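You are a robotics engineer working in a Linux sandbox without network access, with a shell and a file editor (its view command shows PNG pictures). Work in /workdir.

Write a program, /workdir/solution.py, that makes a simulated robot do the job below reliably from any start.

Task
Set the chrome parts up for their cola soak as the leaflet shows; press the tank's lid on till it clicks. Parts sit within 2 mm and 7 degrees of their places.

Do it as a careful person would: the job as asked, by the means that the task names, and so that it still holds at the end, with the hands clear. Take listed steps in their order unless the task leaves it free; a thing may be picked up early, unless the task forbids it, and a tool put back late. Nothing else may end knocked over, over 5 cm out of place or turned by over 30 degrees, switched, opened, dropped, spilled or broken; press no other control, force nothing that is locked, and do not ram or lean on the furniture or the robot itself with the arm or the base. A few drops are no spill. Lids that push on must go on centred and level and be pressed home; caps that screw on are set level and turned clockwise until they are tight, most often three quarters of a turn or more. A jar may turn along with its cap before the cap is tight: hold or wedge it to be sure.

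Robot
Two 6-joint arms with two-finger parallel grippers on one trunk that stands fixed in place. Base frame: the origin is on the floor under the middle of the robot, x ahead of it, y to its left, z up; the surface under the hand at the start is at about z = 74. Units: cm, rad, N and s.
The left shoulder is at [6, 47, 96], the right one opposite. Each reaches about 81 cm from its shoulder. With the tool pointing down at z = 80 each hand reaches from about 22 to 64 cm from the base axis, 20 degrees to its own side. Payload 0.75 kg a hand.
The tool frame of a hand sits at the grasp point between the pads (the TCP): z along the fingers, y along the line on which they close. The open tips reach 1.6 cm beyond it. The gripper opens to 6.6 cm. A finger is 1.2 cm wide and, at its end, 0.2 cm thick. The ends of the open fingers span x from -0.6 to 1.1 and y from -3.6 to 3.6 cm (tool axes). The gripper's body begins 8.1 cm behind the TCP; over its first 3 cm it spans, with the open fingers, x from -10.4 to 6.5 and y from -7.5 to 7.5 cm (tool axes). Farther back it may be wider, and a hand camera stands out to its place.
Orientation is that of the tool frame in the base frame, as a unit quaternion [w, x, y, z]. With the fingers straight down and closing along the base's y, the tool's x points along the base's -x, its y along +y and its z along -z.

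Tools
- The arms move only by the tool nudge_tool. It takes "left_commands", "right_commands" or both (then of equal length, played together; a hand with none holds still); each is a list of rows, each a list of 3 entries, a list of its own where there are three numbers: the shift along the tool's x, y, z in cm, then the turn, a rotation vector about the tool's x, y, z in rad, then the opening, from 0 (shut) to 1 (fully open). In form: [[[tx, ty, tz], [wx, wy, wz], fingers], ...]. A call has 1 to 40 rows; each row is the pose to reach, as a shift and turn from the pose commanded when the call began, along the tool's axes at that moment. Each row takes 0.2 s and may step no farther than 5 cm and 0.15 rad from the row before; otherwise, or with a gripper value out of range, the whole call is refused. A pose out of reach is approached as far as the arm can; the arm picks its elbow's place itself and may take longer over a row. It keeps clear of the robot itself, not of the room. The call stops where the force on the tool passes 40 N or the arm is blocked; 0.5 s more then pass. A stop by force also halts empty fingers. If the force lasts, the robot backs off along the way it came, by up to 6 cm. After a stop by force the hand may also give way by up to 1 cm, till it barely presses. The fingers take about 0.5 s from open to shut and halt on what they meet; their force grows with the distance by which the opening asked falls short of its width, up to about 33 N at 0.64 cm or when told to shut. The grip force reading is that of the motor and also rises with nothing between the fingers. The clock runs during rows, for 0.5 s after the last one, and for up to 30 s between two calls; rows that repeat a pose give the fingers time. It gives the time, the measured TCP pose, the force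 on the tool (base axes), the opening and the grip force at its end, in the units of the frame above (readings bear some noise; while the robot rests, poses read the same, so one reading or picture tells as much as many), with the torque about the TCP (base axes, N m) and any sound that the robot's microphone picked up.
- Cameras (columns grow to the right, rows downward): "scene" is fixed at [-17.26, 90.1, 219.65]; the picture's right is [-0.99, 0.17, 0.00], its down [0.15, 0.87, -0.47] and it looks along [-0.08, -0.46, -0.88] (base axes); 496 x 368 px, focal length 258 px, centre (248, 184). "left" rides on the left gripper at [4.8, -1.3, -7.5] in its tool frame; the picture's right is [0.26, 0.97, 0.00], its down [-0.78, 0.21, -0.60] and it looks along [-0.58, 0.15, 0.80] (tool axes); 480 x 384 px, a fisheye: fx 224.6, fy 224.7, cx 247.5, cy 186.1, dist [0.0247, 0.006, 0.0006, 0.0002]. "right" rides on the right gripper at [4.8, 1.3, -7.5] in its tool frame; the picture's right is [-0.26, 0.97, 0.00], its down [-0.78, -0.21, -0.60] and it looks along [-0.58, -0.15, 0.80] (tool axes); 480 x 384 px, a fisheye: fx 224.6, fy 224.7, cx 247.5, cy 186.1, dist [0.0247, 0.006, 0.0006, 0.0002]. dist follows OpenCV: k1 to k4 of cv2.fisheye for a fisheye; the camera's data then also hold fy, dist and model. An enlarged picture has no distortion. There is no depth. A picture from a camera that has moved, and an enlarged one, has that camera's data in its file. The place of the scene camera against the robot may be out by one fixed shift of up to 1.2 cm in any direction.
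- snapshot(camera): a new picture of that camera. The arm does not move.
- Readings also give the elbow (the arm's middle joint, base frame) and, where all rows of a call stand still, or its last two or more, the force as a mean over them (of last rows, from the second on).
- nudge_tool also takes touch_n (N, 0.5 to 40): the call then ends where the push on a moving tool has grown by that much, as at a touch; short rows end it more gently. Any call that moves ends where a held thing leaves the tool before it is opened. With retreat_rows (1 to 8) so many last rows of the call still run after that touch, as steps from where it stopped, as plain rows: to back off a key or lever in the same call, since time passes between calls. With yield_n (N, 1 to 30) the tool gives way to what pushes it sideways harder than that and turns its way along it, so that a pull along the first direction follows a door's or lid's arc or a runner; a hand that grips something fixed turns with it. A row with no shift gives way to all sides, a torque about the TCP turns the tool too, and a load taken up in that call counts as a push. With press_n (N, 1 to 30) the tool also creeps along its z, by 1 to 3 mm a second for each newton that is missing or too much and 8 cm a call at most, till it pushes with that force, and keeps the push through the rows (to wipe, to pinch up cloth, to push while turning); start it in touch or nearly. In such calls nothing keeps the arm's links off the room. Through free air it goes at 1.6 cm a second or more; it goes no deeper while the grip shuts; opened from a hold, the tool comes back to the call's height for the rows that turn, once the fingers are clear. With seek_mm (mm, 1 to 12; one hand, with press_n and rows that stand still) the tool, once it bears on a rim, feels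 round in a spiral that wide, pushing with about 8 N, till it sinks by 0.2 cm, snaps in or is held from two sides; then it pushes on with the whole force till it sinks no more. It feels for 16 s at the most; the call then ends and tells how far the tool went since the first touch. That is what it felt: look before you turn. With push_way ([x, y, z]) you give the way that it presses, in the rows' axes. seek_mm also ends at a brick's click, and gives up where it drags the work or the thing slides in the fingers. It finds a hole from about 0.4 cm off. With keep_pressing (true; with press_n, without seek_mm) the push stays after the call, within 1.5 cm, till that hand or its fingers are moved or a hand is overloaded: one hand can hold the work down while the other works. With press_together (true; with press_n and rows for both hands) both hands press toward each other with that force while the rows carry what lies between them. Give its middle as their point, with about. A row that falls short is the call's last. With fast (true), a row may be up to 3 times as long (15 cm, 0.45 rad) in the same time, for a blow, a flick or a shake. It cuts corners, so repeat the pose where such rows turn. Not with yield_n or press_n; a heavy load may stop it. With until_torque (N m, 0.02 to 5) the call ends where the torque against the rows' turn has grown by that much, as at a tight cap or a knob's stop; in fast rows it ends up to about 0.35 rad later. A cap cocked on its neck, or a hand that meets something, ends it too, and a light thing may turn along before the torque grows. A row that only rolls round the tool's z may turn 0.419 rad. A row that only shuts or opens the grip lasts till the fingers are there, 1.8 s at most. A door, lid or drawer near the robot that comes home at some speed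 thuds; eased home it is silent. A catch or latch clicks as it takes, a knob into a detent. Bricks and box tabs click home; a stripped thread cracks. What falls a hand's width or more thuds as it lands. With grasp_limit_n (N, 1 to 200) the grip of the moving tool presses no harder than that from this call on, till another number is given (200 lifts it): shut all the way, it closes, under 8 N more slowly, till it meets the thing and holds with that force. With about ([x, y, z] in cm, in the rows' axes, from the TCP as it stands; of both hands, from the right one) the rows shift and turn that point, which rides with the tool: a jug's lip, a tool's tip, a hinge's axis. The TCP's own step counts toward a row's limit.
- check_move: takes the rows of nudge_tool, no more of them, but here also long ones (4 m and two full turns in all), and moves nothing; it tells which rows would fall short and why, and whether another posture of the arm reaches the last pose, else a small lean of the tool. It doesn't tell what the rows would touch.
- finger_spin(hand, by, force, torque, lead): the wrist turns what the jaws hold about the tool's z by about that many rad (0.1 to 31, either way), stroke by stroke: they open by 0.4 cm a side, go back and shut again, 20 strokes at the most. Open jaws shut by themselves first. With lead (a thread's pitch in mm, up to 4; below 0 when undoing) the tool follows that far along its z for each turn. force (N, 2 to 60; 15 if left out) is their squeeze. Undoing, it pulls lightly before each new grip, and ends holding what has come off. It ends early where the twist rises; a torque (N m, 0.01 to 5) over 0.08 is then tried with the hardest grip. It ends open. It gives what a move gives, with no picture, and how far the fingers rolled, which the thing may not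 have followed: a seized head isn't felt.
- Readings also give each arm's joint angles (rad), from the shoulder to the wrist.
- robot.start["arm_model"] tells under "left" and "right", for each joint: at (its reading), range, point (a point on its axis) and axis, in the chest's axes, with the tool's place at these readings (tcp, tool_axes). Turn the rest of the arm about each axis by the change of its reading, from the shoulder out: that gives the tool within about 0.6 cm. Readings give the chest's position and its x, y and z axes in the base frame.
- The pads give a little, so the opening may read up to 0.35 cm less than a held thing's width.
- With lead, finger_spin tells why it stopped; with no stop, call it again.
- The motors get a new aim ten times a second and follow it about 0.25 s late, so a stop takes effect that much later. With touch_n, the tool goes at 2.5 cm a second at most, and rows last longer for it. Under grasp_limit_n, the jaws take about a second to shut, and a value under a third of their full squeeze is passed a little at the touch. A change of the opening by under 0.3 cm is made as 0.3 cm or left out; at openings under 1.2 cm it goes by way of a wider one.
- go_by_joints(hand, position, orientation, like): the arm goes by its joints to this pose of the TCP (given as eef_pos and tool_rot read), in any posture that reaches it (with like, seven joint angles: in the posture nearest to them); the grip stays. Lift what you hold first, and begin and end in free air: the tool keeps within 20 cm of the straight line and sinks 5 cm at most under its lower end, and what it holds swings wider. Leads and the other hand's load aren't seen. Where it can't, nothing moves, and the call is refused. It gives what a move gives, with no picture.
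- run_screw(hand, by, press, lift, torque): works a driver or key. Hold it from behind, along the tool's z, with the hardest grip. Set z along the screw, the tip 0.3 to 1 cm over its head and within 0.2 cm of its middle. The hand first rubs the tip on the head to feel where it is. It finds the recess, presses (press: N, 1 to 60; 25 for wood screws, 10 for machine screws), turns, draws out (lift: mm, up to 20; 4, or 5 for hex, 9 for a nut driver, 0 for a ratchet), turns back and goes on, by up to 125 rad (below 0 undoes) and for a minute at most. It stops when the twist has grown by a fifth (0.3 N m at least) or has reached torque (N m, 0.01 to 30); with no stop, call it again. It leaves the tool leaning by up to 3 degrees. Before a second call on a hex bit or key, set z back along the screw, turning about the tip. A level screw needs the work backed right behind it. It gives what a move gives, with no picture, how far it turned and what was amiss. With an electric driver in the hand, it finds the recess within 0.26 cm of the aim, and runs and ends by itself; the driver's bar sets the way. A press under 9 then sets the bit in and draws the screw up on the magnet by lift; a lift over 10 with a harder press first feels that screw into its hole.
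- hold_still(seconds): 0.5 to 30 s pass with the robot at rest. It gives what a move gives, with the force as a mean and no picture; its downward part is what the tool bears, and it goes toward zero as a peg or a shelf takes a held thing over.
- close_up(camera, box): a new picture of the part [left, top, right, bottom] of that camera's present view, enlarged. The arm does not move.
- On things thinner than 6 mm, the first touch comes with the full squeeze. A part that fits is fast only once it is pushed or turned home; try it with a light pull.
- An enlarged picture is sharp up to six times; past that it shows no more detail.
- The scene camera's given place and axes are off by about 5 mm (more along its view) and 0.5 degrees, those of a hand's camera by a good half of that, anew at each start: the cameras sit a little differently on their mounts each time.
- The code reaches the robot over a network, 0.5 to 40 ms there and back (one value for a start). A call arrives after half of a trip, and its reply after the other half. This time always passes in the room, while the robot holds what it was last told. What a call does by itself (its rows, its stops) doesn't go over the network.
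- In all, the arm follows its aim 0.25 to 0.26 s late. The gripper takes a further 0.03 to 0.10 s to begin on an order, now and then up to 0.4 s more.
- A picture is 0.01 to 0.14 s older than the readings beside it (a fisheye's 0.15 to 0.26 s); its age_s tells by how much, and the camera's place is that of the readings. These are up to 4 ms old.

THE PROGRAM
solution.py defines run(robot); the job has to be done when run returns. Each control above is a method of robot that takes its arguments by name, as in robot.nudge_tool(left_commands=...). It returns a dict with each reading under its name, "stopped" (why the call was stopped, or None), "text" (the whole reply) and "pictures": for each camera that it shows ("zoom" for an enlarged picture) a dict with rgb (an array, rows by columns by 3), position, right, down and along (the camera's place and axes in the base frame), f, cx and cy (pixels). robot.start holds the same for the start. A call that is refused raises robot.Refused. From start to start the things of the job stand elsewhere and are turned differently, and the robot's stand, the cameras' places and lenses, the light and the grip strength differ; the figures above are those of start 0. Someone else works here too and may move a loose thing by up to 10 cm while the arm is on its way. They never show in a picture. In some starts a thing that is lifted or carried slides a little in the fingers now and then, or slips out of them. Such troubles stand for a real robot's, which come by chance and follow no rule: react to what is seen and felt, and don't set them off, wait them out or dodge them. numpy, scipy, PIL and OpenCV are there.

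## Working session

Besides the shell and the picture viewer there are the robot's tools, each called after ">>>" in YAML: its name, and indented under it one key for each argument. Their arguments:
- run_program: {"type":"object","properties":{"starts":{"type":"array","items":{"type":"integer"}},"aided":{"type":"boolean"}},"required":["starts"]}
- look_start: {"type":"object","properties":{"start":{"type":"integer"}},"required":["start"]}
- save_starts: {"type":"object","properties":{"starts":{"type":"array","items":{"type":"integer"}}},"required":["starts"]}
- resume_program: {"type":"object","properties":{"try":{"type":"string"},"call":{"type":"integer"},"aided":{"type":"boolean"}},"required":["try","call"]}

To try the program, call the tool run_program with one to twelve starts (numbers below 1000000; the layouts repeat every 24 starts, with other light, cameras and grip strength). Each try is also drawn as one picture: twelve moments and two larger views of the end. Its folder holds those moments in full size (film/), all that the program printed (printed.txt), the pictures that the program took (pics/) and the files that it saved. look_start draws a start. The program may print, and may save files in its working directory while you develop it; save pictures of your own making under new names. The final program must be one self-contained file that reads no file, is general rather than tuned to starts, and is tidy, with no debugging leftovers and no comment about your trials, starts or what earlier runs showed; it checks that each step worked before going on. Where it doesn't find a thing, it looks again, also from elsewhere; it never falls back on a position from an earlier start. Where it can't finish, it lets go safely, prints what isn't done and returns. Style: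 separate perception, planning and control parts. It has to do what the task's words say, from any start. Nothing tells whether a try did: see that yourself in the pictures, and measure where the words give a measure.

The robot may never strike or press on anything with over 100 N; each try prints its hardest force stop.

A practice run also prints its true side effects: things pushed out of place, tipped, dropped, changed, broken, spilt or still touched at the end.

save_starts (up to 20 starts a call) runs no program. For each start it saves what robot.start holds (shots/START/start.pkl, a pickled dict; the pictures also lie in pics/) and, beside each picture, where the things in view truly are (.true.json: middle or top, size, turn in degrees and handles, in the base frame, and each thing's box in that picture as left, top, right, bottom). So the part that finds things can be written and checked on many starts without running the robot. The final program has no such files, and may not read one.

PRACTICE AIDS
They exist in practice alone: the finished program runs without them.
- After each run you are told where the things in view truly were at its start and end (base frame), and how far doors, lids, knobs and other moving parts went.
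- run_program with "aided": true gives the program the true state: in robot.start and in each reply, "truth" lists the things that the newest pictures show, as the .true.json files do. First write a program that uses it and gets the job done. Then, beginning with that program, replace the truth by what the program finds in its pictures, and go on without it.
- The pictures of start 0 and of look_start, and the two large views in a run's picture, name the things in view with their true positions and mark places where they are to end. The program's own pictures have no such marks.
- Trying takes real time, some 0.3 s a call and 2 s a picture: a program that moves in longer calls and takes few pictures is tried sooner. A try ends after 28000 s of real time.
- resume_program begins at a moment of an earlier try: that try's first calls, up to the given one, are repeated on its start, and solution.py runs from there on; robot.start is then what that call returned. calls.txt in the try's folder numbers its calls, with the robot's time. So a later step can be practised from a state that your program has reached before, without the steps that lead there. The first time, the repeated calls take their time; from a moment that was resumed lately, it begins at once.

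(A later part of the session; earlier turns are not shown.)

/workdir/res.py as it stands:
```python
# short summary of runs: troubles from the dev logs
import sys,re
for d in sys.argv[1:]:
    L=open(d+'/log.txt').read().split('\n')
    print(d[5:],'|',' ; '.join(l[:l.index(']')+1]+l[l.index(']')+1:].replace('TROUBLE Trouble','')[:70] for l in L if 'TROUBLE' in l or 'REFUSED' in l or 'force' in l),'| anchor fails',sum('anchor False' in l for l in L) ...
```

```bash
cd /workdir && python3 res.py runs/041_* | cut -c1-420; grep -n -B14 -m2 "in the way" runs/041_start108/log.txt | cut -c1-200; cat q43.py
```

```text
041_start108 | [188] ('something is in the way under the left hand') ; [267] ('something is in the way under the left hand') ; [351] ('something is in the way under the left hand') ; [434] ('something is in the way under the left hand') ; [519] ('something is in the way under the left hand') ; [601] ('something is in the way under the left hand') ; [687] ('something is in the way under the left hand') ; [768] ('somet
041_start109 | [226] ('the rim does not show where it should be') | anchor fails 1 | inserts 7 heights 22 centre 1
041_start113 | [285] ('the grille cannot be set down as it is held') | anchor fails 0 | inserts 8 heights 24 centre 1
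041_start114 | [551] ('the lid does not show where it should be') | anchor fails 1 | inserts 8 heights 36 centre 2
041_start117 | [117] ('the left arm was stopped on its way: stopped in row 14 (left hand): ; [183] ('the left arm was stopped on its way: stopped in row 37 (left hand): ; [303] ('the left arm was stopped on its way: stopped in row 40 (left hand): ; [441] ('the left arm was stopped on its way: stopped in row 4 (left hand):  ; [1024] ('the right arm was stopped on its way: stopped in row 1 (right hand) | anchor fails 4
041_start118 | [73] ('the bumper does not show where it should be') | anchor fails 1 | inserts 8 heights 27 centre 2
041_start119 | [174] ('the rack does not show where it should be') | anchor fails 1 | inserts 7 heights 22 centre 1
041_start120 |  | anchor fails 0 | inserts 8 heights 29 centre 2
041_start121 |  | anchor fails 3 | inserts 9 heights 32 centre 3
041_start122 |  | anchor fails 1 | inserts 6 heights 17 centre 0
041_start123 | [548] ('the fingers stand at 0.0 cm and do not hold the lid') | anchor fails 1 | inserts 6 heights 21 centre 0
041_start124 | [115] ('the right arm was stopped on its way: stopped in row 19 (right hand ; [264] ('the fingers stand at 0.0 cm and do not hold the rim') | anchor fails 4 | inserts 10 heights 37 centre 4
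82-[167] pick left rack 2.6 tilt 20
83-[172] anchor True (-0.1 -0.5 0.2 mm; 0.1 0.0 0.0 deg)
84-[173] fit rack q0.66 seen 183 (0.1 -0.3 0.3 mm; 0.1 -0.0 -0.1 deg)
85-[173] fit rack q0.66 seen 183 (0.1 -0.3 0.3 mm; 0.1 -0.0 -0.1 deg)
86-[175] settle 0 0.19 (-1.3 0.5 -3.2 mm; 0.2 0.2 -0.1 deg)
87-[176] settle 1 0.14 (-1.1 -0.1 -1.8 mm; 0.3 0.4 -0.2 deg)
88-[179] settle 3 0.10 (-0.3 0.1 -1.1 mm; 0.4 0.1 -0.3 deg)
89-[181] CHECKPOINT
90-[181] insert left rack rack 
91-[186] anchor True (0.2 0.1 -1.1 mm; 0.1 0.1 0.0 deg)
92-[186] fit rack held q0.47 seen 128 (0.4 0.0 0.2 mm; -0.0 -0.4 -0.0 deg)
93-[186] fit rack held q0.47 seen 128 (0.4 0.0 0.2 mm; -0.0 -0.4 -0.0 deg)
94-[186] fit rack held q0.47 seen 128 (0.4 0.0 0.2 mm; -0.0 -0.4 -0.0 deg)
95-[186] settle 0 0.12 (0.4 0.1 -2.6 mm; 0.1 -0.3 0.2 deg)
96:[188] TROUBLE Trouble('something is in the way under the left hand')
--
120-[248] pick left rack 0.8 tilt 28
121-[252] anchor True (-0.1 -0.1 0.5 mm; -0.1 0.0 -0.1 deg)
122-[253] fit rack q0.65 seen 206 (-7.2 -0.6 0.3 mm; 0.0 -0.1 0.5 deg)
123-[253] fit rack q0.65 seen 206 (-7.2 -0.6 0.3 mm; 0.0 -0.1 0.5 deg)
124-[256] settle 1 0.20 (1.7 1.1 0.8 mm; 0.3 0.2 -0.2 deg)
125-[257] settle 1 0.17 (-1.5 -0.3 -1.5 mm; 0.1 1.3 -0.3 deg)
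126-[258] settle 1 0.06 (-0.0 -0.0 -0.6 mm; 0.2 1.1 -0.1 deg)
127-[260] CHECKPOINT
128-[260] insert left rack rack 
129-[265] anchor True (-0.1 -0.4 -0.8 mm; 0.1 0.1 0.1 deg)
130-[265] fit rack held q0.50 seen 114 (0.1 -0.3 -0.3 mm; -0.4 0.0 0.2 deg)
131-[265] fit rack held q0.50 seen 114 (0.1 -0.3 -0.3 mm; -0.5 0.0 0.2 deg)
132-[265] fit rack held q0.50 seen 114 (0.1 -0.3 -0.4 mm; -0.5 0.0 0.2 deg)
133-[265] settle 0 0.13 (-0.4 -1.1 -0.6 mm; -0.7 -0.2 0.3 deg)
134:[267] TROUBLE Trouble('something is in the way under the left hand')
import pickle,numpy as np,sys
np.set_printoptions(precision=1,suppress=True,linewidth=200)
R=pickle.load(open('/workdir/runs/%s/rec.pkl'%sys.argv[1],'rb'))['rec']; s=sys.argv[4] if len(sys.argv)>4 else 'left'
for i in range(int(sys.argv[2]),int(sys.argv[3])):
    n,k,r=R[i]
    if r and 'left_eef_pos' in r and n not in('snapshot','close_up'): print(i+1,n[:5],len(k.get(s+'_commands',[])),np.array(r[s+'_eef_pos']),np.array(r[s+'_force']),r[s+'_opening'])
```

```bash
cd /workdir && python3 q43.py 041_start108 176 196; sed -n 60,82p runs/041_start108/log.txt | cut -c1-220; sed -n 96,120p runs/041_start108/log.txt | cut -c1-220
```

```text
177 go_by 0 [58.4 13.6 78.8] [-2.7  1.7  1.7] 4.0
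178 go_by 0 [58.4 13.8 78.8] [ 3.6 -1.8 -1.9] 4.0
179 go_by 0 [58.5 13.6 79. ] [-1.2  2.4 -1. ] 4.0
180 go_by 0 [58.5 13.6 79. ] [-1.1  1.5 -1.5] 4.0
181 nudge 3 [58.6 13.5 79. ] [ 0.2 -0.2 -0.1] 2.31
182 nudge 2 [58.7 13.5 80.8] [ 1.5 -0.1 -3.1] 2.31
183 nudge 15 [40.1 -0.9 87.2] [ 3.9 -7.  -0.6] 2.31
184 nudge 2 [40.  -0.9 86.2] [-1.7  2.4 -0.9] 2.31
185 hold_ 0 [40.  -0.9 86.2] [-0.9  2.9 -0.5] 2.31
187 go_by 0 [40.1 -1.1 85.2] [-4.3  7.8  7.3] 2.31
188 go_by 0 [41.2 -1.1 84.2] [ 6.  -5.9 11.3] 2.35
189 nudge 4 [41.5 -1.1 87.9] [ 0.7  0.8 -3.9] 2.31
190 nudge 14 [56.8 15.1 80.9] [ 0.4 -0.7  0.9] 2.31
191 nudge 2 [56.7 15.  80.9] [ 6.7 -5.7 -1.7] 2.31
192 go_by 0 [56.8 14.8 80.5] [-10.    6.   10.7] 2.31
193 go_by 0 [56.6 14.9 80.5] [-5.2  1.9  1.4] 2.31
194 go_by 0 [56.6 14.9 80.5] [-0.8  0.3  2.1] 2.31
195 go_by 0 [56.5 15.  80.4] [-3.5  2.3  2.4] 2.31
196 go_by 0 [56.6 14.9 80.4] [-0.8  0.5  3.7] 2.31
[167] fit tank q0.06 seen 84 (3.6 3.1 -0.6 mm; 0.5 -0.6 -0.1 deg)
[167] fit tank q0.07 seen 86 (1.1 4.7 -0.0 mm; 0.0 0.1 1.1 deg)
[167] fit tank q0.08 seen 85 (3.2 1.5 -0.9 mm; 0.5 -0.1 1.4 deg)
[167] fit tank q0.08 seen 86 (-1.9 2.6 -0.2 mm; 0.9 -0.2 2.3 deg)
[167] fit tank q0.10 seen 88 (-0.2 5.7 1.1 mm; 0.1 -0.3 0.1 deg)
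[167] fit tank q0.11 seen 87 (-2.8 2.7 0.1 mm; 0.6 0.4 -2.5 deg)
[167] fit tank q0.14 seen 90 (2.4 4.6 0.5 mm; 0.9 0.4 -1.5 deg)
[167] fit tank q0.31 seen 93 (-0.2 6.2 -1.2 mm; -0.7 0.6 5.5 deg)
[167] fit tank q0.65 seen 92 (0.7 3.9 -1.0 mm; 0.2 0.2 3.7 deg)
[167] fit tank q0.64 seen 92 (0.5 -0.3 -1.0 mm; 0.2 0.2 -0.3 deg)
[167] fit tank q0.64 seen 92 (0.5 -4.5 -1.0 mm; 0.2 0.2 -4.3 deg)
[167] fit tank q0.20 seen 90 (4.4 -2.4 0.6 mm; 0.6 -0.3 -0.9 deg)
[167] fit tank q0.18 seen 90 (1.9 -5.5 -0.2 mm; -0.5 -0.0 -2.2 deg)
[167] fit tank q0.12 seen 89 (1.3 -4.3 -0.7 mm; -0.2 -0.0 1.4 deg)
[167] fit tank q0.09 seen 75 (-0.5 -0.9 -0.2 mm; -0.5 0.2 -1.1 deg)
[167] fit tank q0.09 seen 69 (-3.7 -0.5 -0.6 mm; 0.1 0.0 -1.2 deg)
[167] fit tank q0.08 seen 67 (-0.5 1.3 -0.1 mm; 0.3 0.1 -0.3 deg)
[167] fit tank q0.07 seen 68 (1.5 -1.1 0.2 mm; 0.3 0.4 0.7 deg)
[167] fit tank q0.07 seen 67 (3.0 -0.4 0.4 mm; 0.1 -0.0 0.9 deg)
[167] fit tank q0.64 seen 92 (-0.0 0.0 -0.0 mm; 0.1 -0.0 0.0 deg)
[167] STATE 
[167] CHECKPOINT
[167] pick left rack 2.6 tilt 20
[188] TROUBLE Trouble('something is in the way under the left hand')
[188] put_away left rack
[192] settle 1 0.46 (2.8 -2.8 10.1 mm; -0.6 -0.8 0.1 deg)
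[198] sunk 1.27 0.7 -2.0 15.2 | 0.3 -2.2 15.4 p2.6 F2 | -1.1 -1.3 14.1 p5.2 F2 | 0.6 -1.9 13.5 p3.2 F4 | 0.1 -2.0 13.2 p1.2 F3 | -0.1 -1.8 12.7 p3.8 F5
[198] release left rack
[203] CHECKPOINT
[203] take_stock
[207] anchor True (0.9 1.2 2.4 mm; -0.0 0.2 -0.2 deg)
[210] anchor True (-0.2 -1.6 -0.1 mm; 0.0 -0.1 0.1 deg)
[213] anchor True (-0.1 0.1 -0.2 mm; 0.0 -0.0 -0.1 deg)
[216] anchor True (-0.5 -0.4 -0.6 mm; 0.1 -0.0 0.0 deg)
[219] anchor True (-0.4 0.6 -0.6 mm; -0.1 -0.1 0.0 deg)
[222] anchor False (0.0 0.0 0.0 mm; 0.0 0.0 0.0 deg)
[225] anchor True (0.0 -0.3 0.2 mm; -0.0 -0.0 -0.1 deg)
[229] anchor True (-0.5 -0.1 -1.4 mm; -0.2 -0.1 0.0 deg)
[232] anchor True (-0.3 0.4 -0.2 mm; -0.0 -0.0 0.1 deg)
[235] anchor True (0.6 -0.6 0.6 mm; 0.1 -0.0 -0.2 deg)
[238] anchor True (0.6 0.0 1.0 mm; 0.1 -0.1 -0.0 deg)
[241] anchor True (0.1 -0.6 0.2 mm; 0.2 0.1 0.0 deg)
[244] anchor True (-0.1 0.4 1.0 mm; 0.1 0.0 0.1 deg)
[247] anchor True (0.1 -0.3 -0.3 mm; 0.0 0.1 0.1 deg)
[248] STOCK ack(59.0 15.1 76.9 -90/0) lid(57.5 -32.2 76.0 90/0) nel(33.0 -10.4 75.6 179/65) ank(42.6 -0.7 77.6 -91/0) and(43.0 -30.2 75.6 0/0) rim(47.9 27.8 75.4 1/17) rim(32.4 16.4 74.9 -0/0) lle(47.0 12.8 76.1 -180/0) 
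[248] STATE 
[248] CHECKPOINT
[248] pick left rack 0.8 tilt 28
```

View /workdir/runs/041_start108/film.png

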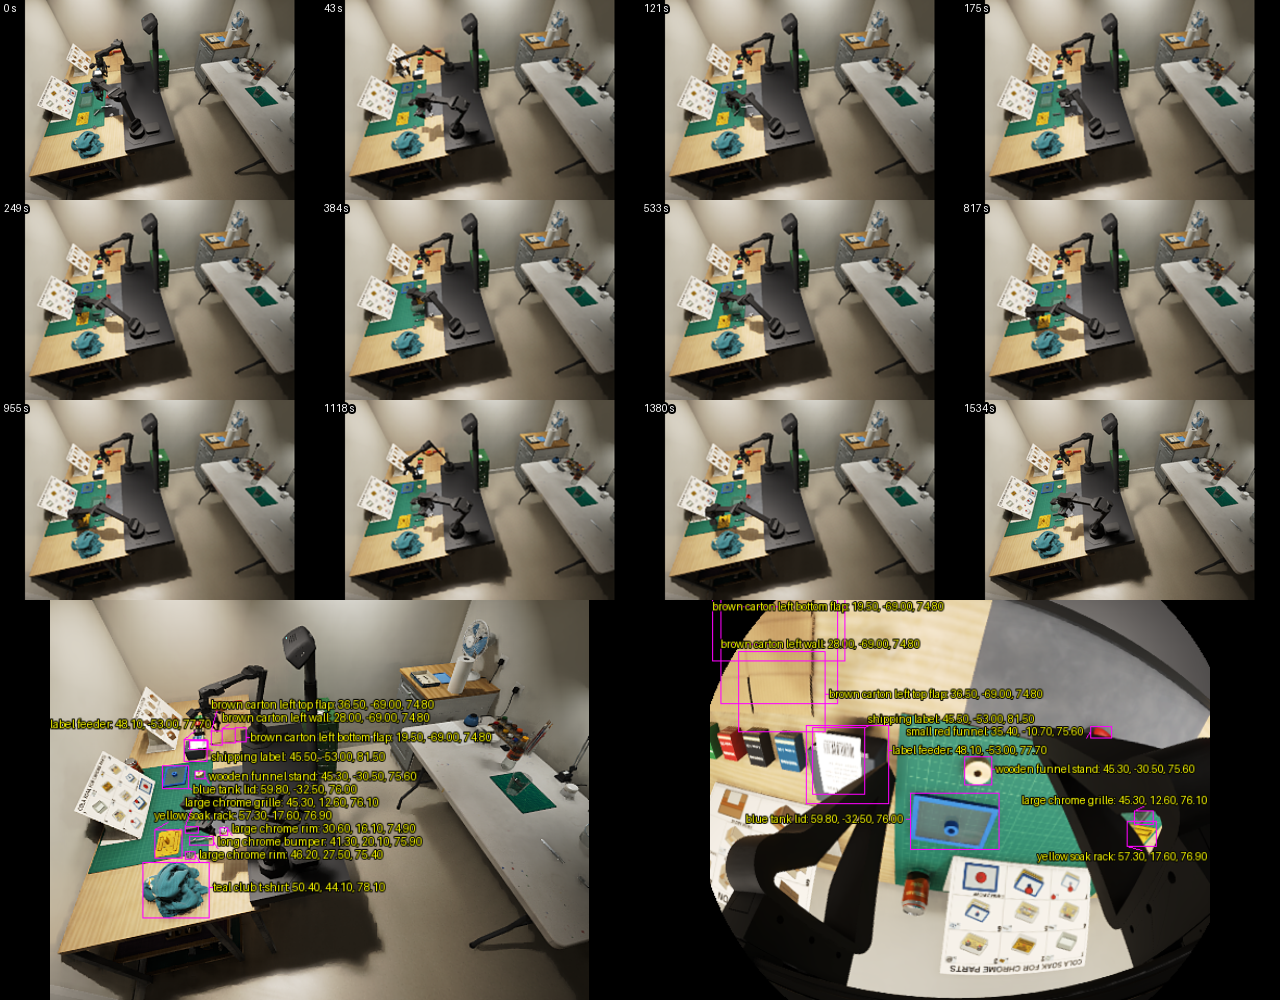

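```bash
cd /workdir && cat src/55_calibrate.py src/50_kin.py; sed -n 1,45p runs/041_start108/log.txt | cut -c1-260
```

```text
GRID_NOISE = np.diag([0.02] * 3 + [0.0005] * 3) ** 2


class Shot:
    """A hand camera's picture with the joint readings and the opening at which it was taken."""

    def __init__(self, picture, q, gap):
        self.picture, self.q, self.gap = picture, q, gap

    def view(self, cal, camera=None):
        view = View(self.picture, cal.camera(self.q) if camera is None else camera)
        view.blockers = [(shape, T, 0.08) for shape, T in hand_parts(view.T @ inv(cal.mount), self.gap)[:2]]
        return view


def anchor(cal, shot, origin):
    """Corrects the calibration by the grid in a picture; tells whether the grid was found."""
    cal.advance(shot.q)
    spread = cal.camera_spread(shot.q)
    view = shot.view(cal)
    for rough in (False, True)[int(np.trace(spread[:3, :3]) > 0.8 ** 2):]:
        found = fit_grid(view, origin, rough)
        if found:
            noise = np.linalg.inv(4 * found[1]) + GRID_NOISE
            miss = difference(found[0], view.T)
            if miss @ np.linalg.solve(spread + noise + 16 * GRID_NOISE, miss) < 35:
                cal.see_camera(shot.q, found[0], noise)
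                return True
    return False


def calibrate_arm(kinematics, side, shots):
    """An arm's calibration against the grid, up to a shift by whole heavy lines, and each shot's camera pose."""
    nominal = inv(camera_mount(side))
    tips = fit_shape(OPEN_TIPS, nominal, [View(shot.picture, np.eye(4)) for shot in shots[:6]],
                     spread_of(np.eye(3), 0.25, 0.3, -nominal[:3, 3]))
    trials = []
    for first in range(len(shots)):
        cal, cameras = Calibration(kinematics, side), {}
        cal.see_mount(inv(tips.T), np.diag([0.05] * 3 + [0.3 * DEG] * 3) ** 2)
        for shot in (shots[first:] + shots[:first]) * 2:
            if shot not in cameras and anchor(cal, shot, (0, 0)):
                cameras[shot] = cal.camera(shot.q)
        trials.append((cal, cameras))
    cal, cameras = max(trials, key=lambda trial: len(trial[1]))
    if len(cameras) < 0.55 * len(shots):
        raise Trouble(f'the {side} camera does not make out the grid on the board')
    return cal, cameras


def calibrate(arms, shots):
    """Calibrates both arms in one world frame; returns a crossing of heavy grid lines and the views."""
    results = [calibrate_arm(arm.kin, arm.side, shots[arm]) for arm in arms]
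    period = 5 * GRID_PITCH
    phase = np.mean([np.exp(-2j * np.pi * cal.x[12:14] / period) for cal, _ in results], 0)
    origin = np.angle(phase) * period / (2 * np.pi)
    views = []
    for arm, (cal, cameras) in zip(arms, results):
        shift = np.r_[wrap(cal.x[12:14] + origin, period) - cal.x[12:14], 0]
        cal.x[12:15] += shift
        arm.cal = cal
        views += [shot.view(cal, shifted(camera, shift)) for shot, camera in cameras.items()]
    return origin, views


# ======================================================================================
# Planning: the arm's kinematics and calibration
# ======================================================================================

JOINTS = [0, 1, 3, 4, 5, 6]  # the model's third joint is fixed


class Kinematics:
    """Forward and inverse kinematics of one arm in the base frame."""

    def __init__(self, model, chest):
        points = np.array(model['point'], float)
        upper = points[3] - points[1]
        self.shoulder = points[1] + chest
        self.upper = np.linalg.norm(upper)
        self.fore = np.linalg.norm(points[5] - points[3])
        self.hand = np.linalg.norm(model['tcp'] - points[5])
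        self.bend = np.arccos(upper[2] / self.upper) - model['at'][1]
        self.sign = np.sign(model['axis'][0][2])

    def chain(self, q):
        """The tool's pose, and each joint's axis and a point on it."""
        turn = rot_z(self.sign * q[0])
        elbow = self.shoulder + turn @ rot_y(q[1] + self.bend)[:, 2] * self.upper
        fore = turn @ rot_y(q[1] + q[2])
        wrist = elbow + fore[:, 2] * self.fore
        rolled = fore @ rot_z(self.sign * q[3])
        R = rolled @ rot_y(q[4]) @ rot_z(self.sign * q[5])
        axes = np.array([self.sign * UP, turn[:, 1], turn[:, 1], self.sign * fore[:, 2], rolled[:, 1],
                         self.sign * R[:, 2]])
        return (pose(wrist + R[:, 2] * self.hand, R), axes,
                np.array([self.shoulder, self.shoulder, elbow, wrist, wrist, wrist]))

    def forward(self, q):
        return self.chain(q)[0]

    def jacobian(self, q, point=None):
        T, axes, points = self.chain(q)
        return np.hstack([np.cross(axes, (T[:3, 3] if point is None else point) - points), axes]).T

    def inverse(self, T):
        """Joint angles (elbow up, wrist bent down) for one pose or many; out of reach, the stretched arm."""
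        d = T[..., :3, 3] - self.hand * T[..., :3, 2] - self.shoulder
        span, azimuth = np.linalg.norm(d, axis=-1), np.arctan2(d[..., 1], d[..., 0])
        elbow = np.arccos(np.clip((span ** 2 - self.upper ** 2 - self.fore ** 2) / (2 * self.upper * self.fore), -1, 1))
        lean = (np.arccos(d[..., 2] / span)
                - np.arctan2(self.fore * np.sin(elbow), self.upper + self.fore * np.cos(elbow)))
        ca, sa, cp, sp = np.cos(azimuth), np.sin(azimuth), np.cos(lean + elbow), np.sin(lean + elbow)
        fore = np.stack([ca * cp, sa * cp, -sp, -sa, ca, 0 * ca, ca * sp, sa * sp, cp], -1)
        M = fore.reshape(span.shape + (3, 3)) @ T[..., :3, :3]
        return np.stack([self.sign * azimuth, lean - self.bend, elbow + self.bend,
                         self.sign * np.arctan2(M[..., 1, 2], M[..., 0, 2]), np.arccos(np.clip(M[..., 2, 2], -1, 1)),
                         self.sign * np.arctan2(M[..., 2, 1], -M[..., 2, 0])], -1)


def strain(q):
    """How near postures are to the ends of the arm's reach and to its singular poses; inf beyond them."""
    _, lift, elbow, twist, bend, roll = np.moveaxis(q, -1, 0)
    allowed = (lift < 1.15) & (abs(elbow - 1.7) < 1.15) & (abs(twist) < 2.2) & (abs(bend - 1.2) < 0.9) & (abs(roll) < 2.9)
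    excess = [(1.02 - elbow) / 0.26, abs(twist) / 1.5, (0.8 - bend) / 0.5, (bend - 1.85) / 0.25, (abs(roll) - 2.6) / 0.3]
    return np.where(allowed, (np.maximum(excess, 0) ** 2).sum(0), np.inf)


def camera_mount(side):
    """The hand camera's nominal pose in the tool frame."""
    s = 1 if side == 'left' else -1
    axes = np.array([[0.26 * s, 0.97, 0], [-0.78, 0.21 * s, -0.60], [-0.58, 0.15 * s, 0.80]]).T
    return pose((4.8, -1.3 * s, -7.5), Rotation.from_matrix(axes).as_matrix())


class Calibration:
    """Kalman filter that turns an arm's joint readings into true poses in the world frame.

    State: lasting joint offsets, passing joint offsets, the shoulder's shift, the camera mount's error."""

    PASSING = np.array([0.4, 0.3, 0.4, 0.6, 0.5, 0.7]) * DEG

    def __init__(self, kinematics, side):
        self.kin = kinematics
        self.nominal_mount = camera_mount(side)
        self.x = np.zeros(21)
        self.P = np.diag(np.r_[np.array([1.5, 1.5, 2, 3, 3, 3.5]) * DEG, self.PASSING, 5.0, 5.0, 0.3,
                               [0.25] * 3, [0.3 * DEG] * 3] ** 2)
        self.last_q = None

    @property
    def offsets(self):
        return self.x[:6] + self.x[6:12]

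    @property
    def mount(self):
        return moved(self.nominal_mount, self.x[15:])

    def tool(self, q):
        return shifted(self.kin.forward(q + self.offsets), self.x[12:15])

    def camera(self, q):
        return self.tool(q) @ self.mount

    def joints(self, T):
        """The readings at which the tool truly stands at T."""
        return self.kin.inverse(shifted(T, -self.x[12:15])) - self.offsets

    def advance(self, q):
        """Lets the passing offsets fade with the way that the joints have gone."""
        if self.last_q is not None:
            keep = np.exp(-np.linalg.norm((q - self.last_q) * [2, 1, 1, 1, 1, 0.5]) / 1.5)
            fade = np.ones(21)
            fade[6:12] = keep
            self.x *= fade
            self.P *= np.outer(fade, fade)
            self.P[6:12, 6:12] += np.diag(self.PASSING ** 2) * (1 - keep ** 2 + 0.002)
        self.last_q = q

    def _sensitivity(self, q):
        J = self.kin.jacobian(q + self.offsets, self.camera(q)[:3, 3] - self.x[12:15])
        return np.hstack([J, J, np.eye(6)[:, :3], np.kron(np.eye(2), self.tool(q)[:3, :3])])

    def camera_spread(self, q):
        """Covariance of camera(q)."""
        H = self._sensitivity(q)
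        return H @ self.P @ H.T

    def _correct(self, H, error, noise):
        gain = self.P @ H.T @ np.linalg.inv(H @ self.P @ H.T + noise)
        self.x = self.x + gain @ error
        self.P = self.P - gain @ H @ self.P
        self.P = (self.P + self.P.T) / 2

    def see_camera(self, q, T, noise):
        """Takes in a measured pose of the camera."""
        x0, P0 = self.x, self.P
        for _ in range(3):
            H = self._sensitivity(q)
            error = difference(T, self.camera(q)) + H @ (self.x - x0)
            self.x, self.P = x0, P0
            self._correct(H, error, noise)

    def see_mount(self, mount, noise):
        """Takes in a measured pose of the camera in the tool frame."""
        self._correct(np.eye(21)[15:], difference(mount, self.mount), noise)
[0] CHECKPOINT
[0] take_stock
[50] anchor True (0.6 1.3 0.4 mm; -0.1 0.1 -0.0 deg)
[51] fit rim q0.70 seen 29 (0.6 0.6 0.9 mm; 0.3 -1.3 0.0 deg)
[56] anchor True (-0.3 0.1 -1.2 mm; 0.2 -0.1 0.1 deg)
[57] fit rim q0.53 seen 23 (0.1 0.3 -0.0 mm; -0.0 0.0 0.0 deg)
[62] anchor True (0.5 -1.0 -0.2 mm; 0.3 0.1 0.1 deg)
[63] fit grille q0.53 seen 34 (0.3 -0.1 -0.0 mm; -0.0 -0.0 0.1 deg)
[67] anchor True (0.2 0.1 -0.8 mm; 0.0 0.1 -0.0 deg)
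[68] fit bumper q0.40 seen 48 (1.2 -0.3 0.2 mm; -0.1 -2.4 0.4 deg)
[68] STOCK ack(61.0 13.8 76.9 -90/0) lid(57.5 -32.2 76.0 90/0) nel(33.0 -10.4 75.6 179/65) ank(55.5 -8.7 77.6 -90/0) and(43.0 -30.2 75.6 0/0) rim(47.9 27.8 75.4 1/17) rim(32.4 16.4 74.9 -0/0) lle(47.1 10.8 76.1 50/0) per(37.3 4.3 75.8 -1/4)
[68] STATE ack(60.98 13.80 74.65 -90/0) lid(57.50 -32.22 74.59 90/0) nel(35.35 -10.60 74.53 179/65) ank(55.50 -8.72 74.53 -90/0) and(43.01 -30.22 74.58 0/0) rim(47.94 27.54 74.56 1/17) rim(32.38 16.36 74.00 -0/0) lle(47.10 10.77 74.60 50/0) per(37.39 4.27 74.4
[68] CHECKPOINT
[68] bring_tank
[68] move left grille 0.5 tilt 6
[68] pick left grille 0.5 tilt 6
[72] anchor True (0.2 -0.1 0.4 mm; -0.0 -0.1 0.2 deg)
[73] fit grille q0.60 seen 43 (-0.0 0.0 -0.0 mm; 0.0 -0.0 0.2 deg)
[73] fit grille q0.60 seen 43 (-0.0 0.0 -0.0 mm; 0.0 -0.0 0.2 deg)
[75] settle 0 0.21 (0.6 1.5 -3.4 mm; 0.3 0.2 -0.0 deg)
[76] settle 1 0.03 (-0.0 -0.2 -0.2 mm; 0.1 0.6 0.0 deg)
[79] settle 3 0.07 (-0.6 0.2 -0.2 mm; 0.2 0.7 0.0 deg)
[86] anchor True (0.0 -0.1 -0.1 mm; 0.1 -0.0 -0.1 deg)
[87] fit grille held q0.58 seen 30 (-0.3 0.3 -0.7 mm; 0.4 0.0 0.6 deg)
[87] fit grille held q0.59 seen 29 (-0.4 0.3 -0.9 mm; 0.4 0.1 0.6 deg)
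[87] fit grille held q0.58 seen 29 (-0.4 0.3 -0.9 mm; 0.4 0.1 0.6 deg)
[90] settle 3 0.04 (0.4 -0.4 0.5 mm; -0.2 0.1 0.1 deg)
[94] sunk 0.05 -0.5 0.5 3.2 | -1.2 1.0 0.8 | -1.0 0.9 0.8 | -0.1 0.1 0.5 p2.6 F5
[94] release left grille
[101] anchor True (-0.2 -0.2 -0.1 mm; -0.0 0.0 -0.0 deg)
[102] fit grille q0.58 seen 41 (-0.1 0.7 0.1 mm; -0.3 0.1 0.0 deg)
[102] move left bumper 0.8 tilt 6
[102] pick left bumper 0.8 tilt 6
[107] anchor True (-0.1 0.3 -0.9 mm; 0.1 0.0 0.0 deg)
[108] fit bumper q0.38 seen 48 (-0.1 0.5 0.5 mm; 1.0 -0.5 -0.3 deg)
[108] fit bumper q0.38 seen 48 (-0.1 0.5 0.6 mm; 0.8 -0.5 -0.3 deg)
[111] settle 1 0.24 (-1.9 1.3 -1.7 mm; 0.5 -0.1 0.2 deg)
[113] settle 2 0.04 (-0.1 0.3 -0.2 mm; 0.4 -0.8 0.2 deg)
[115] settle 2 0.08 (0.1 -0.7 0.2 mm; 0.3 -1.1 0.2 deg)
[118] sunk -0.09 -0.2 -0.2 -0.7 | -0.3 -0.2 -0.8 | -0.3 -0.1 -0.9 p2.6 F6
[125] anchor True (0.2 0.3 -0.5 mm; -0.1 -0.2 0.2 deg)
[126] fit bumper held q0.68 seen 36 (-0.1 -0.1 -0.1 mm; 0.2 0.1 0.4 deg)
[126] fit bumper held q0.68 seen 36 (-0.1 -0.1 -0.1 mm; 0.2 0.1 0.4 deg)
[126] fit bumper held q0.68 seen 36 (-0.1 -0.1 -0.1 mm; 0.3 0.1 0.4 deg)
[127] settle 1 0.06 (-0.6 0.6 0.5 mm; 0.5 0.2 0.4 deg)
```

```bash
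cd /workdir && grep -n "GRID_PITCH" src/*.py; cat src/30_view.py; sed -n 1,200p src/40_find.py
```

```text
src/20_shapes.py:10:GRID_PITCH = 2.0
src/30_view.py:99:    waves = np.stack([np.exp(2j * np.pi * (np.outer(heights, slope[axis == k]) + p[k]) / GRID_PITCH) @ w[axis == k]
src/30_view.py:102:    p = np.r_[p[:2] - np.angle(waves[best]) * GRID_PITCH / (2 * np.pi), heights[best]]
src/30_view.py:112:        error = wrap(spot, GRID_PITCH) * per_cm
src/30_view.py:123:        line = np.round(spot[clear] / GRID_PITCH).astype(int) % 5
src/30_view.py:128:        p[k] -= GRID_PITCH * ((heavy.argmax() + 2) % 5 - 2)
src/40_find.py:122:        x, y = np.meshgrid(origin[0] + np.arange(21, 69, GRID_PITCH), origin[1] + np.arange(-59, 60, GRID_PITCH),
src/40_find.py:132:        right = np.convolve(votes[near:].sum(0), np.ones(int(BOARD_WIDTH / GRID_PITCH)), 'valid').argmax()
src/40_find.py:133:        self.near, self.right = x[near, 0] - GRID_PITCH / 2, y[0, right] - GRID_PITCH / 2
src/55_calibrate.py:56:    period = 5 * GRID_PITCH


# ======================================================================================
# Perception: pictures and the board's grid
# ======================================================================================

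class View:
    """One picture with its camera model. T is the camera's pose (x right, y down, z ahead)."""

    def __init__(self, picture, T):
        self.rgb = picture['rgb']
        self.T = T
        self.f = np.array([picture['f'], picture.get('fy', picture['f'])], float)
        self.centre = np.array([picture['cx'], picture['cy']], float) - 0.5
        self.dist = np.array(picture['dist']) if picture.get('model') == 'fisheye' else None
        self.camera, self.blockers = None, []
        self.heed = np.ones(self.rgb.shape[:2], np.float32)
        self.features = None

    def _stretch(self, angle):
        k, a = self.dist, angle * angle
        return 1 + a * (k[0] + a * (k[1] + a * (k[2] + a * k[3])))

    def pixels(self, d):
        """Pixels of points given in the camera's frame."""
        if self.dist is None:
            return self.centre + self.f * d[..., :2] / np.maximum(d[..., 2:], 1e-3)
        radius = np.hypot(d[..., 0], d[..., 1]) + 1e-12
        angle = np.arctan2(radius, d[..., 2])
        return self.centre + self.f * d[..., :2] * (angle * self._stretch(angle) / radius)[..., None]

    def project(self, points):
        return self.pixels(apply(inv(self.T), points))

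    def rays(self, uv):
        """Unit rays through pixels, in the camera's frame."""
        m = (np.asarray(uv, float) - self.centre) / self.f
        if self.dist is None:
            return unit(np.concatenate([m, np.ones_like(m[..., :1])], -1))
        radius = np.linalg.norm(m, axis=-1) + 1e-12
        angle = radius
        for _ in range(6):
            angle = radius / self._stretch(angle)
        return np.concatenate([m * (np.sin(angle) / radius)[..., None], np.cos(angle)[..., None]], -1)

    def on_plane(self, uv, z):
        d = self.rays(uv) @ self.T[:3, :3].T
        return self.T[:3, 3] + d * ((z - self.T[2, 3]) / np.minimum(d[..., 2], -1e-3))[..., None]


def grid_strokes(view):
    """Points on thin bright lines over green: their rays, the planes through the lines, their strength."""
    image = view.rgb.astype(np.float32)
    soft = cv2.GaussianBlur(image, (0, 0), 2)
    green = (soft[..., 1] > 1.25 * soft[..., 0] + 3) & (soft[..., 1] > 1.05 * soft[..., 2]) & (soft[..., 1] > 18)
    green = cv2.erode(green.astype(np.uint8), np.ones((7, 7), np.uint8)) > 0
    light = cv2.GaussianBlur(np.log(image.sum(2) + 20), (0, 0), 1)
    green &= light - cv2.erode(light, np.ones((11, 11), np.uint8)) < 0.5  # sharp edges have a halo like a line
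    gy, gx = np.gradient(light)
    (gxy, gxx), gyy = np.gradient(gx), np.gradient(gy, axis=0)
    a, b = (cv2.GaussianBlur(g, (0, 0), 1.3) for g in ((gxx - gyy) / 2, gxy))
    angle = 0.5 * np.arctan2(-b, -a)
    nx, ny = np.cos(angle), np.sin(angle)
    bend = gxx * nx * nx + 2 * gxy * nx * ny + gyy * ny * ny
    t = -(gx * nx + gy * ny) / np.minimum(bend, -1e-6)
    keep = green & (bend < -0.006) & (np.hypot(a, b) > 0.0025) & (abs(t * nx) < 0.55) & (abs(t * ny) < 0.55)
    row, col = np.nonzero(keep)
    uv = np.stack([col + (t * nx)[keep], row + (t * ny)[keep]], 1)
    rays = view.rays(uv)
    planes = unit(np.cross(rays, view.rays(uv + np.stack([-ny[keep], nx[keep]], 1))))
    steep = rays @ view.T[2, :3] < -0.4
    return rays[steep], planes[steep], -bend[keep][steep]


def fit_grid(view, origin, rough):
    """The camera's pose as the board's grid shows it, with its information matrix, or None.

    origin is a crossing of two heavy lines. With rough, view.T may be several degrees and cm out."""
    rays, planes, strength = grid_strokes(view)
    if len(rays) < 150:
        return None
    R, p = view.T[:3, :3], view.T[:3, 3] - [origin[0], origin[1], BOARD_Z]
    for scale in (0.15, 0.1, 0.08, 0.06, 0.05, 0.05) if rough else (0.05,):
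        normals = planes @ R.T
        along = (abs(normals[:, 1]) < abs(normals[:, 0])).astype(int)
        error = normals[np.arange(len(along)), along]
        if rough:
            J, w = np.cross(normals, np.eye(3)[along]), 1 / (1 + (error / scale) ** 2) ** 2
            R = rot_exp(-np.linalg.solve(J.T @ (J * w[:, None]) + 0.5 * np.eye(3), J.T @ (w * error))) @ R
    keep = abs(error) < 0.15
    if keep.sum() < 100:
        return None
    rays, axis, strength = rays[keep], 1 - along[keep], strength[keep]
    index = np.arange(len(rays))

    d = rays @ R.T
    slope, w = -d[index, axis] / d[:, 2], d[:, 2] ** 4
    heights = p[2] + np.arange(-1, 1.01, 0.025) * (2.5 if rough else 0.7)
    waves = np.stack([np.exp(2j * np.pi * (np.outer(heights, slope[axis == k]) + p[k]) / GRID_PITCH) @ w[axis == k]
                      for k in (0, 1)], 1)
    best = abs(waves).sum(1).argmax()
    p = np.r_[p[:2] - np.angle(waves[best]) * GRID_PITCH / (2 * np.pi), heights[best]]

    for scale in np.geomspace(4, 0.5, 24):
        d = rays @ R.T
        reach = -p[2] / np.minimum(d[:, 2], -0.1)
        spot = (p + d * reach[:, None])[index, axis]
        G = np.eye(3)[axis]
        G[:, 2] = d[index, axis] * reach / p[2]
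        per_cm = view.f[0] / reach / np.linalg.norm(G, axis=1)
        J = np.hstack([G, np.cross(d * reach[:, None], G)]) * per_cm[:, None]
        error = wrap(spot, GRID_PITCH) * per_cm
        w = np.minimum(1, per_cm / 8) ** 2 / (1 + (error / scale) ** 2) ** 2
        info = J.T @ (J * w[:, None])
        step = -np.linalg.solve(info + np.diag([10, 10, 10, 2e4, 2e4, 2e4]), J.T @ (w * error))
        p, R = p + step[:3], rot_exp(step[3:]) @ R
    good = abs(error) < 1
    if (abs(error) < 0.4).mean() < 0.65 or min((good & (axis == k)).sum() for k in (0, 1)) < 50:
        return None

    for k in (0, 1) if rough else ():
        clear = good & (axis == k) & (per_cm > 5)
        line = np.round(spot[clear] / GRID_PITCH).astype(int) % 5
        weight = (strength / np.minimum(per_cm, 12))[clear]
        heavy = np.array([np.median(weight[line == n]) if (line == n).sum() > 10 else 0 for n in range(5)])
        if heavy.min() == 0 or heavy.max() < 1.2 * np.sort(heavy)[-2]:
            return None
        p[k] -= GRID_PITCH * ((heavy.argmax() + 2) % 5 - 2)
    return pose(p + [origin[0], origin[1], BOARD_Z], R), info


# ======================================================================================
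# Perception: finding things
# ======================================================================================

def colour_masks(rgb):
    """For each colour of the job, which pixels have it."""
    r, g, b = np.moveaxis(np.asarray(rgb, np.float32) + 4, -1, 0)
    green = (g > 1.22 * r) & (g > 1.03 * b)
    return dict(green=green, yellow=(r > 1.9 * b) & (g > 1.5 * b) & (r > 0.9 * g), red=(r > 1.7 * g) & (r > 1.7 * b),
                blue=(b > 1.15 * r) & (b > 1.1 * g), wood=(r > 1.05 * b) & (r > 0.97 * g) & (r < 1.7 * g),
                grey=~green & (np.maximum(r, g) < 1.45 * b) & (b < 1.45 * r), glass=g > 0.97 * r)


def sight_mask(view):
    """1 where a picture shows the room, 0 where it shows the hand or lies outside the lens's circle."""
    height, width = view.rgb.shape[:2]
    uv = np.dstack(np.meshgrid(np.arange(1.5, width, 4), np.arange(1.5, height, 4)))
    seen = in_sight(view, apply(view.T, 30 * view.rays(uv.reshape(-1, 2)))).reshape(uv.shape[:2])
    return cv2.resize(cv2.erode(seen.astype(np.float32), np.ones((3, 3))), (width, height))


def edge_directions(view, mask, faint):
    """A picture's edges as the cosine and sine of twice their bearing in the world.

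    Edges within the board's green count for little, unless faint edges are looked for."""
    features = edge_features(view)
    gx, gy = (cv2.Sobel(features, cv2.CV_32F, *order, scale=0.25) for order in ((1, 0), (0, 1)))
    a, b = (gx * gx - gy * gy).sum(2), 2 * (gx * gy).sum(2)
    rise = np.sqrt(np.hypot(a, b))
    row, col = np.nonzero(rise > 0.03)
    uv, angle = np.stack([col, row], 1), 0.5 * np.arctan2(b, a)[row, col]
    normal = np.stack([np.cos(angle), np.sin(angle)], 1)
    around = [ndimage.map_coordinates(rise, (uv + side * normal).T[::-1], order=1) for side in (1, -1)]
    peak = rise[row, col] >= np.maximum(*around)
    uv, normal, row, col = uv[peak], normal[peak], row[peak], col[peak]
    strength = view.heed[row, col] / (1 + ((0.07 if faint else 0.16) / rise[row, col]) ** 2)
    if not faint:
        green = colour_masks(cv2.blur(view.rgb, (2, 2)))['green'].astype(np.uint8)
        strength *= 1 - 0.75 * cv2.erode(green, np.ones((5, 5), np.uint8))[row, col]
    plane = np.cross(view.rays(uv), view.rays(uv + normal[:, ::-1] * [1, -1])) @ view.T[:3, :3].T
    bearing = 2 * np.arctan2(plane[:, 0], -plane[:, 1])
    field = np.zeros(rise.shape + (2,), np.float32)
    field[row, col] = np.stack([np.cos(bearing), np.sin(bearing)], 1) * (strength * (mask[row, col] > 0.9))[:, None]
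    blur = np.clip(0.17 * view.f[0] / (view.T[2, 3] - BOARD_Z), 1.5, 6)
    field = (cv2.GaussianBlur(field, (0, 0), blur) - cv2.GaussianBlur(field, (0, 0), 3.5 * blur)) * 3.2 * blur
    return field / np.maximum(1, np.linalg.norm(field, axis=2, keepdims=True))


class Overhead:
    """Several views merged as seen from above, at any height over the ground."""

    CELL = 0.25

    def __init__(self, views, board):
        self.views, self.masks = views, [sight_mask(view) for view in views]
        x, y = np.meshgrid(np.arange(20, board.near + 34, self.CELL),
                           np.arange(board.right - 6, board.left + 10, self.CELL), indexing='ij')
        self.spots = np.dstack([x, y, board.ground(x, y, 3)])
        self.edges = {faint: [edge_directions(view, mask, faint) for view, mask in zip(views, self.masks)]
                      for faint in (False, True)}
        self.colours = [colour_masks(cv2.blur(view.rgb, (2, 2))) for view in views]
        self.layers = {}

    def merge(self, images, height):
        points = (self.spots + height * UP).astype(np.float32)
        total = 0
        for view, mask, image in zip(self.views, self.masks, images):
            rays = points - view.T[:3, 3].astype(np.float32)
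            uv = view.pixels(rays @ view.T[:3, :3].astype(np.float32)).astype(np.float32)
            values = cv2.remap(np.dstack([np.atleast_3d(image) * mask[..., None], mask]), uv, None, cv2.INTER_LINEAR)
            total += values * np.clip(-unit(rays)[..., 2:] * 2.5 - 1.3, 0, 1)
        return total[..., :-1] / (total[..., -1:] + 0.25)

    def layer(self, level, faint):
        if (level, faint) not in self.layers:
            self.layers[level, faint] = self.merge(self.edges[faint], level * 0.5)
        return self.layers[level, faint]

    def coloured(self, colour, height):
        """The spots near which the colour shows at that height."""
        share = self.merge([masks[colour] for masks in self.colours], height)[..., 0]
        return ndimage.maximum_filter(ndimage.uniform_filter(share, 3), 11) > 0.3

    def matches(self, kind, rest, free, count, lift=0.0):
        """The best poses of a thing that rests in a given way, so high over the ground, among the free spots."""
        shape, rest = kind.coarse, raised(resting(kind.body, rest), lift)
        index = shape.visible(apply(inv(rest), [0.01, 0.02, 40]))
        points, tangents = apply(rest, shape.points[index]), shape.tangents[index] @ rest[:3, :3].T
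        allowed = free & self.coloured(kind.colour, 0.8 * points[:, 2].max())
        if not allowed.any():
            return []
        weights = shape.lengths[index] * np.hypot(tangents[:, 0], tangents[:, 1])
        levels = np.round(points[:, 2] / 0.5).astype(int)
        radius = np.hypot(points[:, 0], points[:, 1]).max()
        half = int(radius / self.CELL) + 2
        window = tuple(slice(max(0, cells.min() - half), cells.max() + half) for cells in np.nonzero(allowed))
        period = kind.period if abs(rest[2, 2]) > 0.99 else 2 * np.pi
        yaws = np.linspace(0, period, int(period * radius / 0.4) + 1, endpoint=False)
        scores = np.zeros((len(yaws),) + allowed[window].shape, np.float32)
        for score, yaw in zip(scores, yaws):
            cells = np.round(points @ rot_z(yaw).T / self.CELL).astype(int) + half
            bearing = 2 * (np.arctan2(tangents[:, 1], tangents[:, 0]) + yaw)
            for level in set(levels):
                layer = self.layer(level, kind.colour == 'glass')[window]
                for channel, part in enumerate((np.cos(bearing), np.sin(bearing))):
                    kernel = np.zeros((2 * half + 1,) * 2, np.float32)
                    np.add.at(kernel, (cells[:, 0], cells[:, 1]), part * weights * (levels == level) / weights.sum())
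                    score += cv2.filter2D(layer[..., channel], -1, kernel, borderType=cv2.BORDER_CONSTANT)
        best = scores.max(0) * allowed[window]
        peaks = np.argwhere((best == ndimage.maximum_filter(best, 9)) & (best > 0.08))
        peaks = sorted(map(tuple, peaks), key=lambda cell: -best[cell])[:count]
        return [pose(self.spots[window][i, j], rot_z(yaws[scores[:, i, j].argmax()])) @ rest for i, j in peaks]


class Board:
    """The green board's near and side edges, found in the views, and the height of the ground."""

    def __init__(self, views, origin):
        self.origin = origin
        x, y = np.meshgrid(origin[0] + np.arange(21, 69, GRID_PITCH), origin[1] + np.arange(-59, 60, GRID_PITCH),
                           indexing='ij')
        points = np.dstack([x, y, np.full(x.shape, BOARD_Z)]).reshape(-1, 3)
        votes = np.zeros(len(points))
        for view in views:
            seen = in_sight(view, points) & (unit(view.T[:3, 3] - points)[:, 2] > 0.5)
            green = colour_masks(sample(cv2.blur(view.rgb, (5, 5)), view.project(points[seen])[:, None])[:, 0])['green']
            votes[seen] += np.where(green, 1, -0.6)
        votes = np.sign(votes).reshape(x.shape)
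        near = np.cumsum(votes[::-1, abs(y[0]) < 25].sum(1))[::-1].argmax()
        right = np.convolve(votes[near:].sum(0), np.ones(int(BOARD_WIDTH / GRID_PITCH)), 'valid').argmax()
        self.near, self.right = x[near, 0] - GRID_PITCH / 2, y[0, right] - GRID_PITCH / 2
        self.left = self.right + BOARD_WIDTH

    def mute(self, view):
        """Keeps the board's own edges in a picture from being taken for those of a thing."""
        corners = np.array([(70, self.left), (self.near, self.left), (self.near, self.right), (70, self.right)])
        border = np.vstack([np.linspace(a, b, 80) for a, b in zip(corners, corners[1:])])
        for z in (BOARD_Z, TABLE_Z):
            points = np.c_[border, np.full(len(border), z)]
            shown = apply(inv(view.T), points)[:, 2] > 2
            widths = 2 + 0.08 * view.f[0] / np.linalg.norm(points - view.T[:3, 3], axis=1)
            uv = np.round(view.project(points)).astype(int).tolist()
            for k in np.nonzero(shown[1:] & shown[:-1])[0]:
                cv2.line(view.heed, uv[k], uv[k + 1], 0, int(widths[k]))

    def beyond(self, x, y):
        """How far a spot lies outside the board; below zero on it."""
        return np.maximum(self.near - x, np.maximum(y - self.left, self.right - y))

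    def ground(self, x, y, ramp=1e-3):
        return BOARD_Z + (TABLE_Z - BOARD_Z) * np.clip(self.beyond(x, y) / ramp, 0, 1)

    def astride(self, shape, T):
        """Whether a shape lies across the board's edge, or nearly."""
        x, y, _ = apply(T, shape.corners).T
        return np.ptp(np.sign(self.beyond(x, y) + [[-0.8], [0.8]])) > 0

    def rested(self, shape, T):
        """T lowered and tilted till the shape rests on the ground, over the board's edge as the case may be."""
        points = apply(T, np.vstack([shape.corners, shape.points]))
        arms = points[:, :2] - apply(T, shape.middle)[:2]
        lifts = self.ground(points[:, 0], points[:, 1]) - points[:, 2]
        low = points[:, 2] < points[:, 2].min() + 0.7
        arms, lifts = arms[low], lifts[low]
        if np.ptp(self.ground(points[low, 0], points[low, 1])) > 0.3:
            plane = linprog([1, 0, 0], -np.c_[np.ones(len(arms)), arms], -lifts,
                            bounds=[(None, None), (-0.35, 0.35), (-0.35, 0.35)]).x
            foot = np.r_[apply(T, shape.middle)[:2], points[:, 2].min()]
            return pose(foot + [0, 0, plane[0]], rot_exp([plane[2], -plane[1], 0])) @ shifted(T, -foot)
        return shifted(T, [0, 0, lifts.max()])
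```

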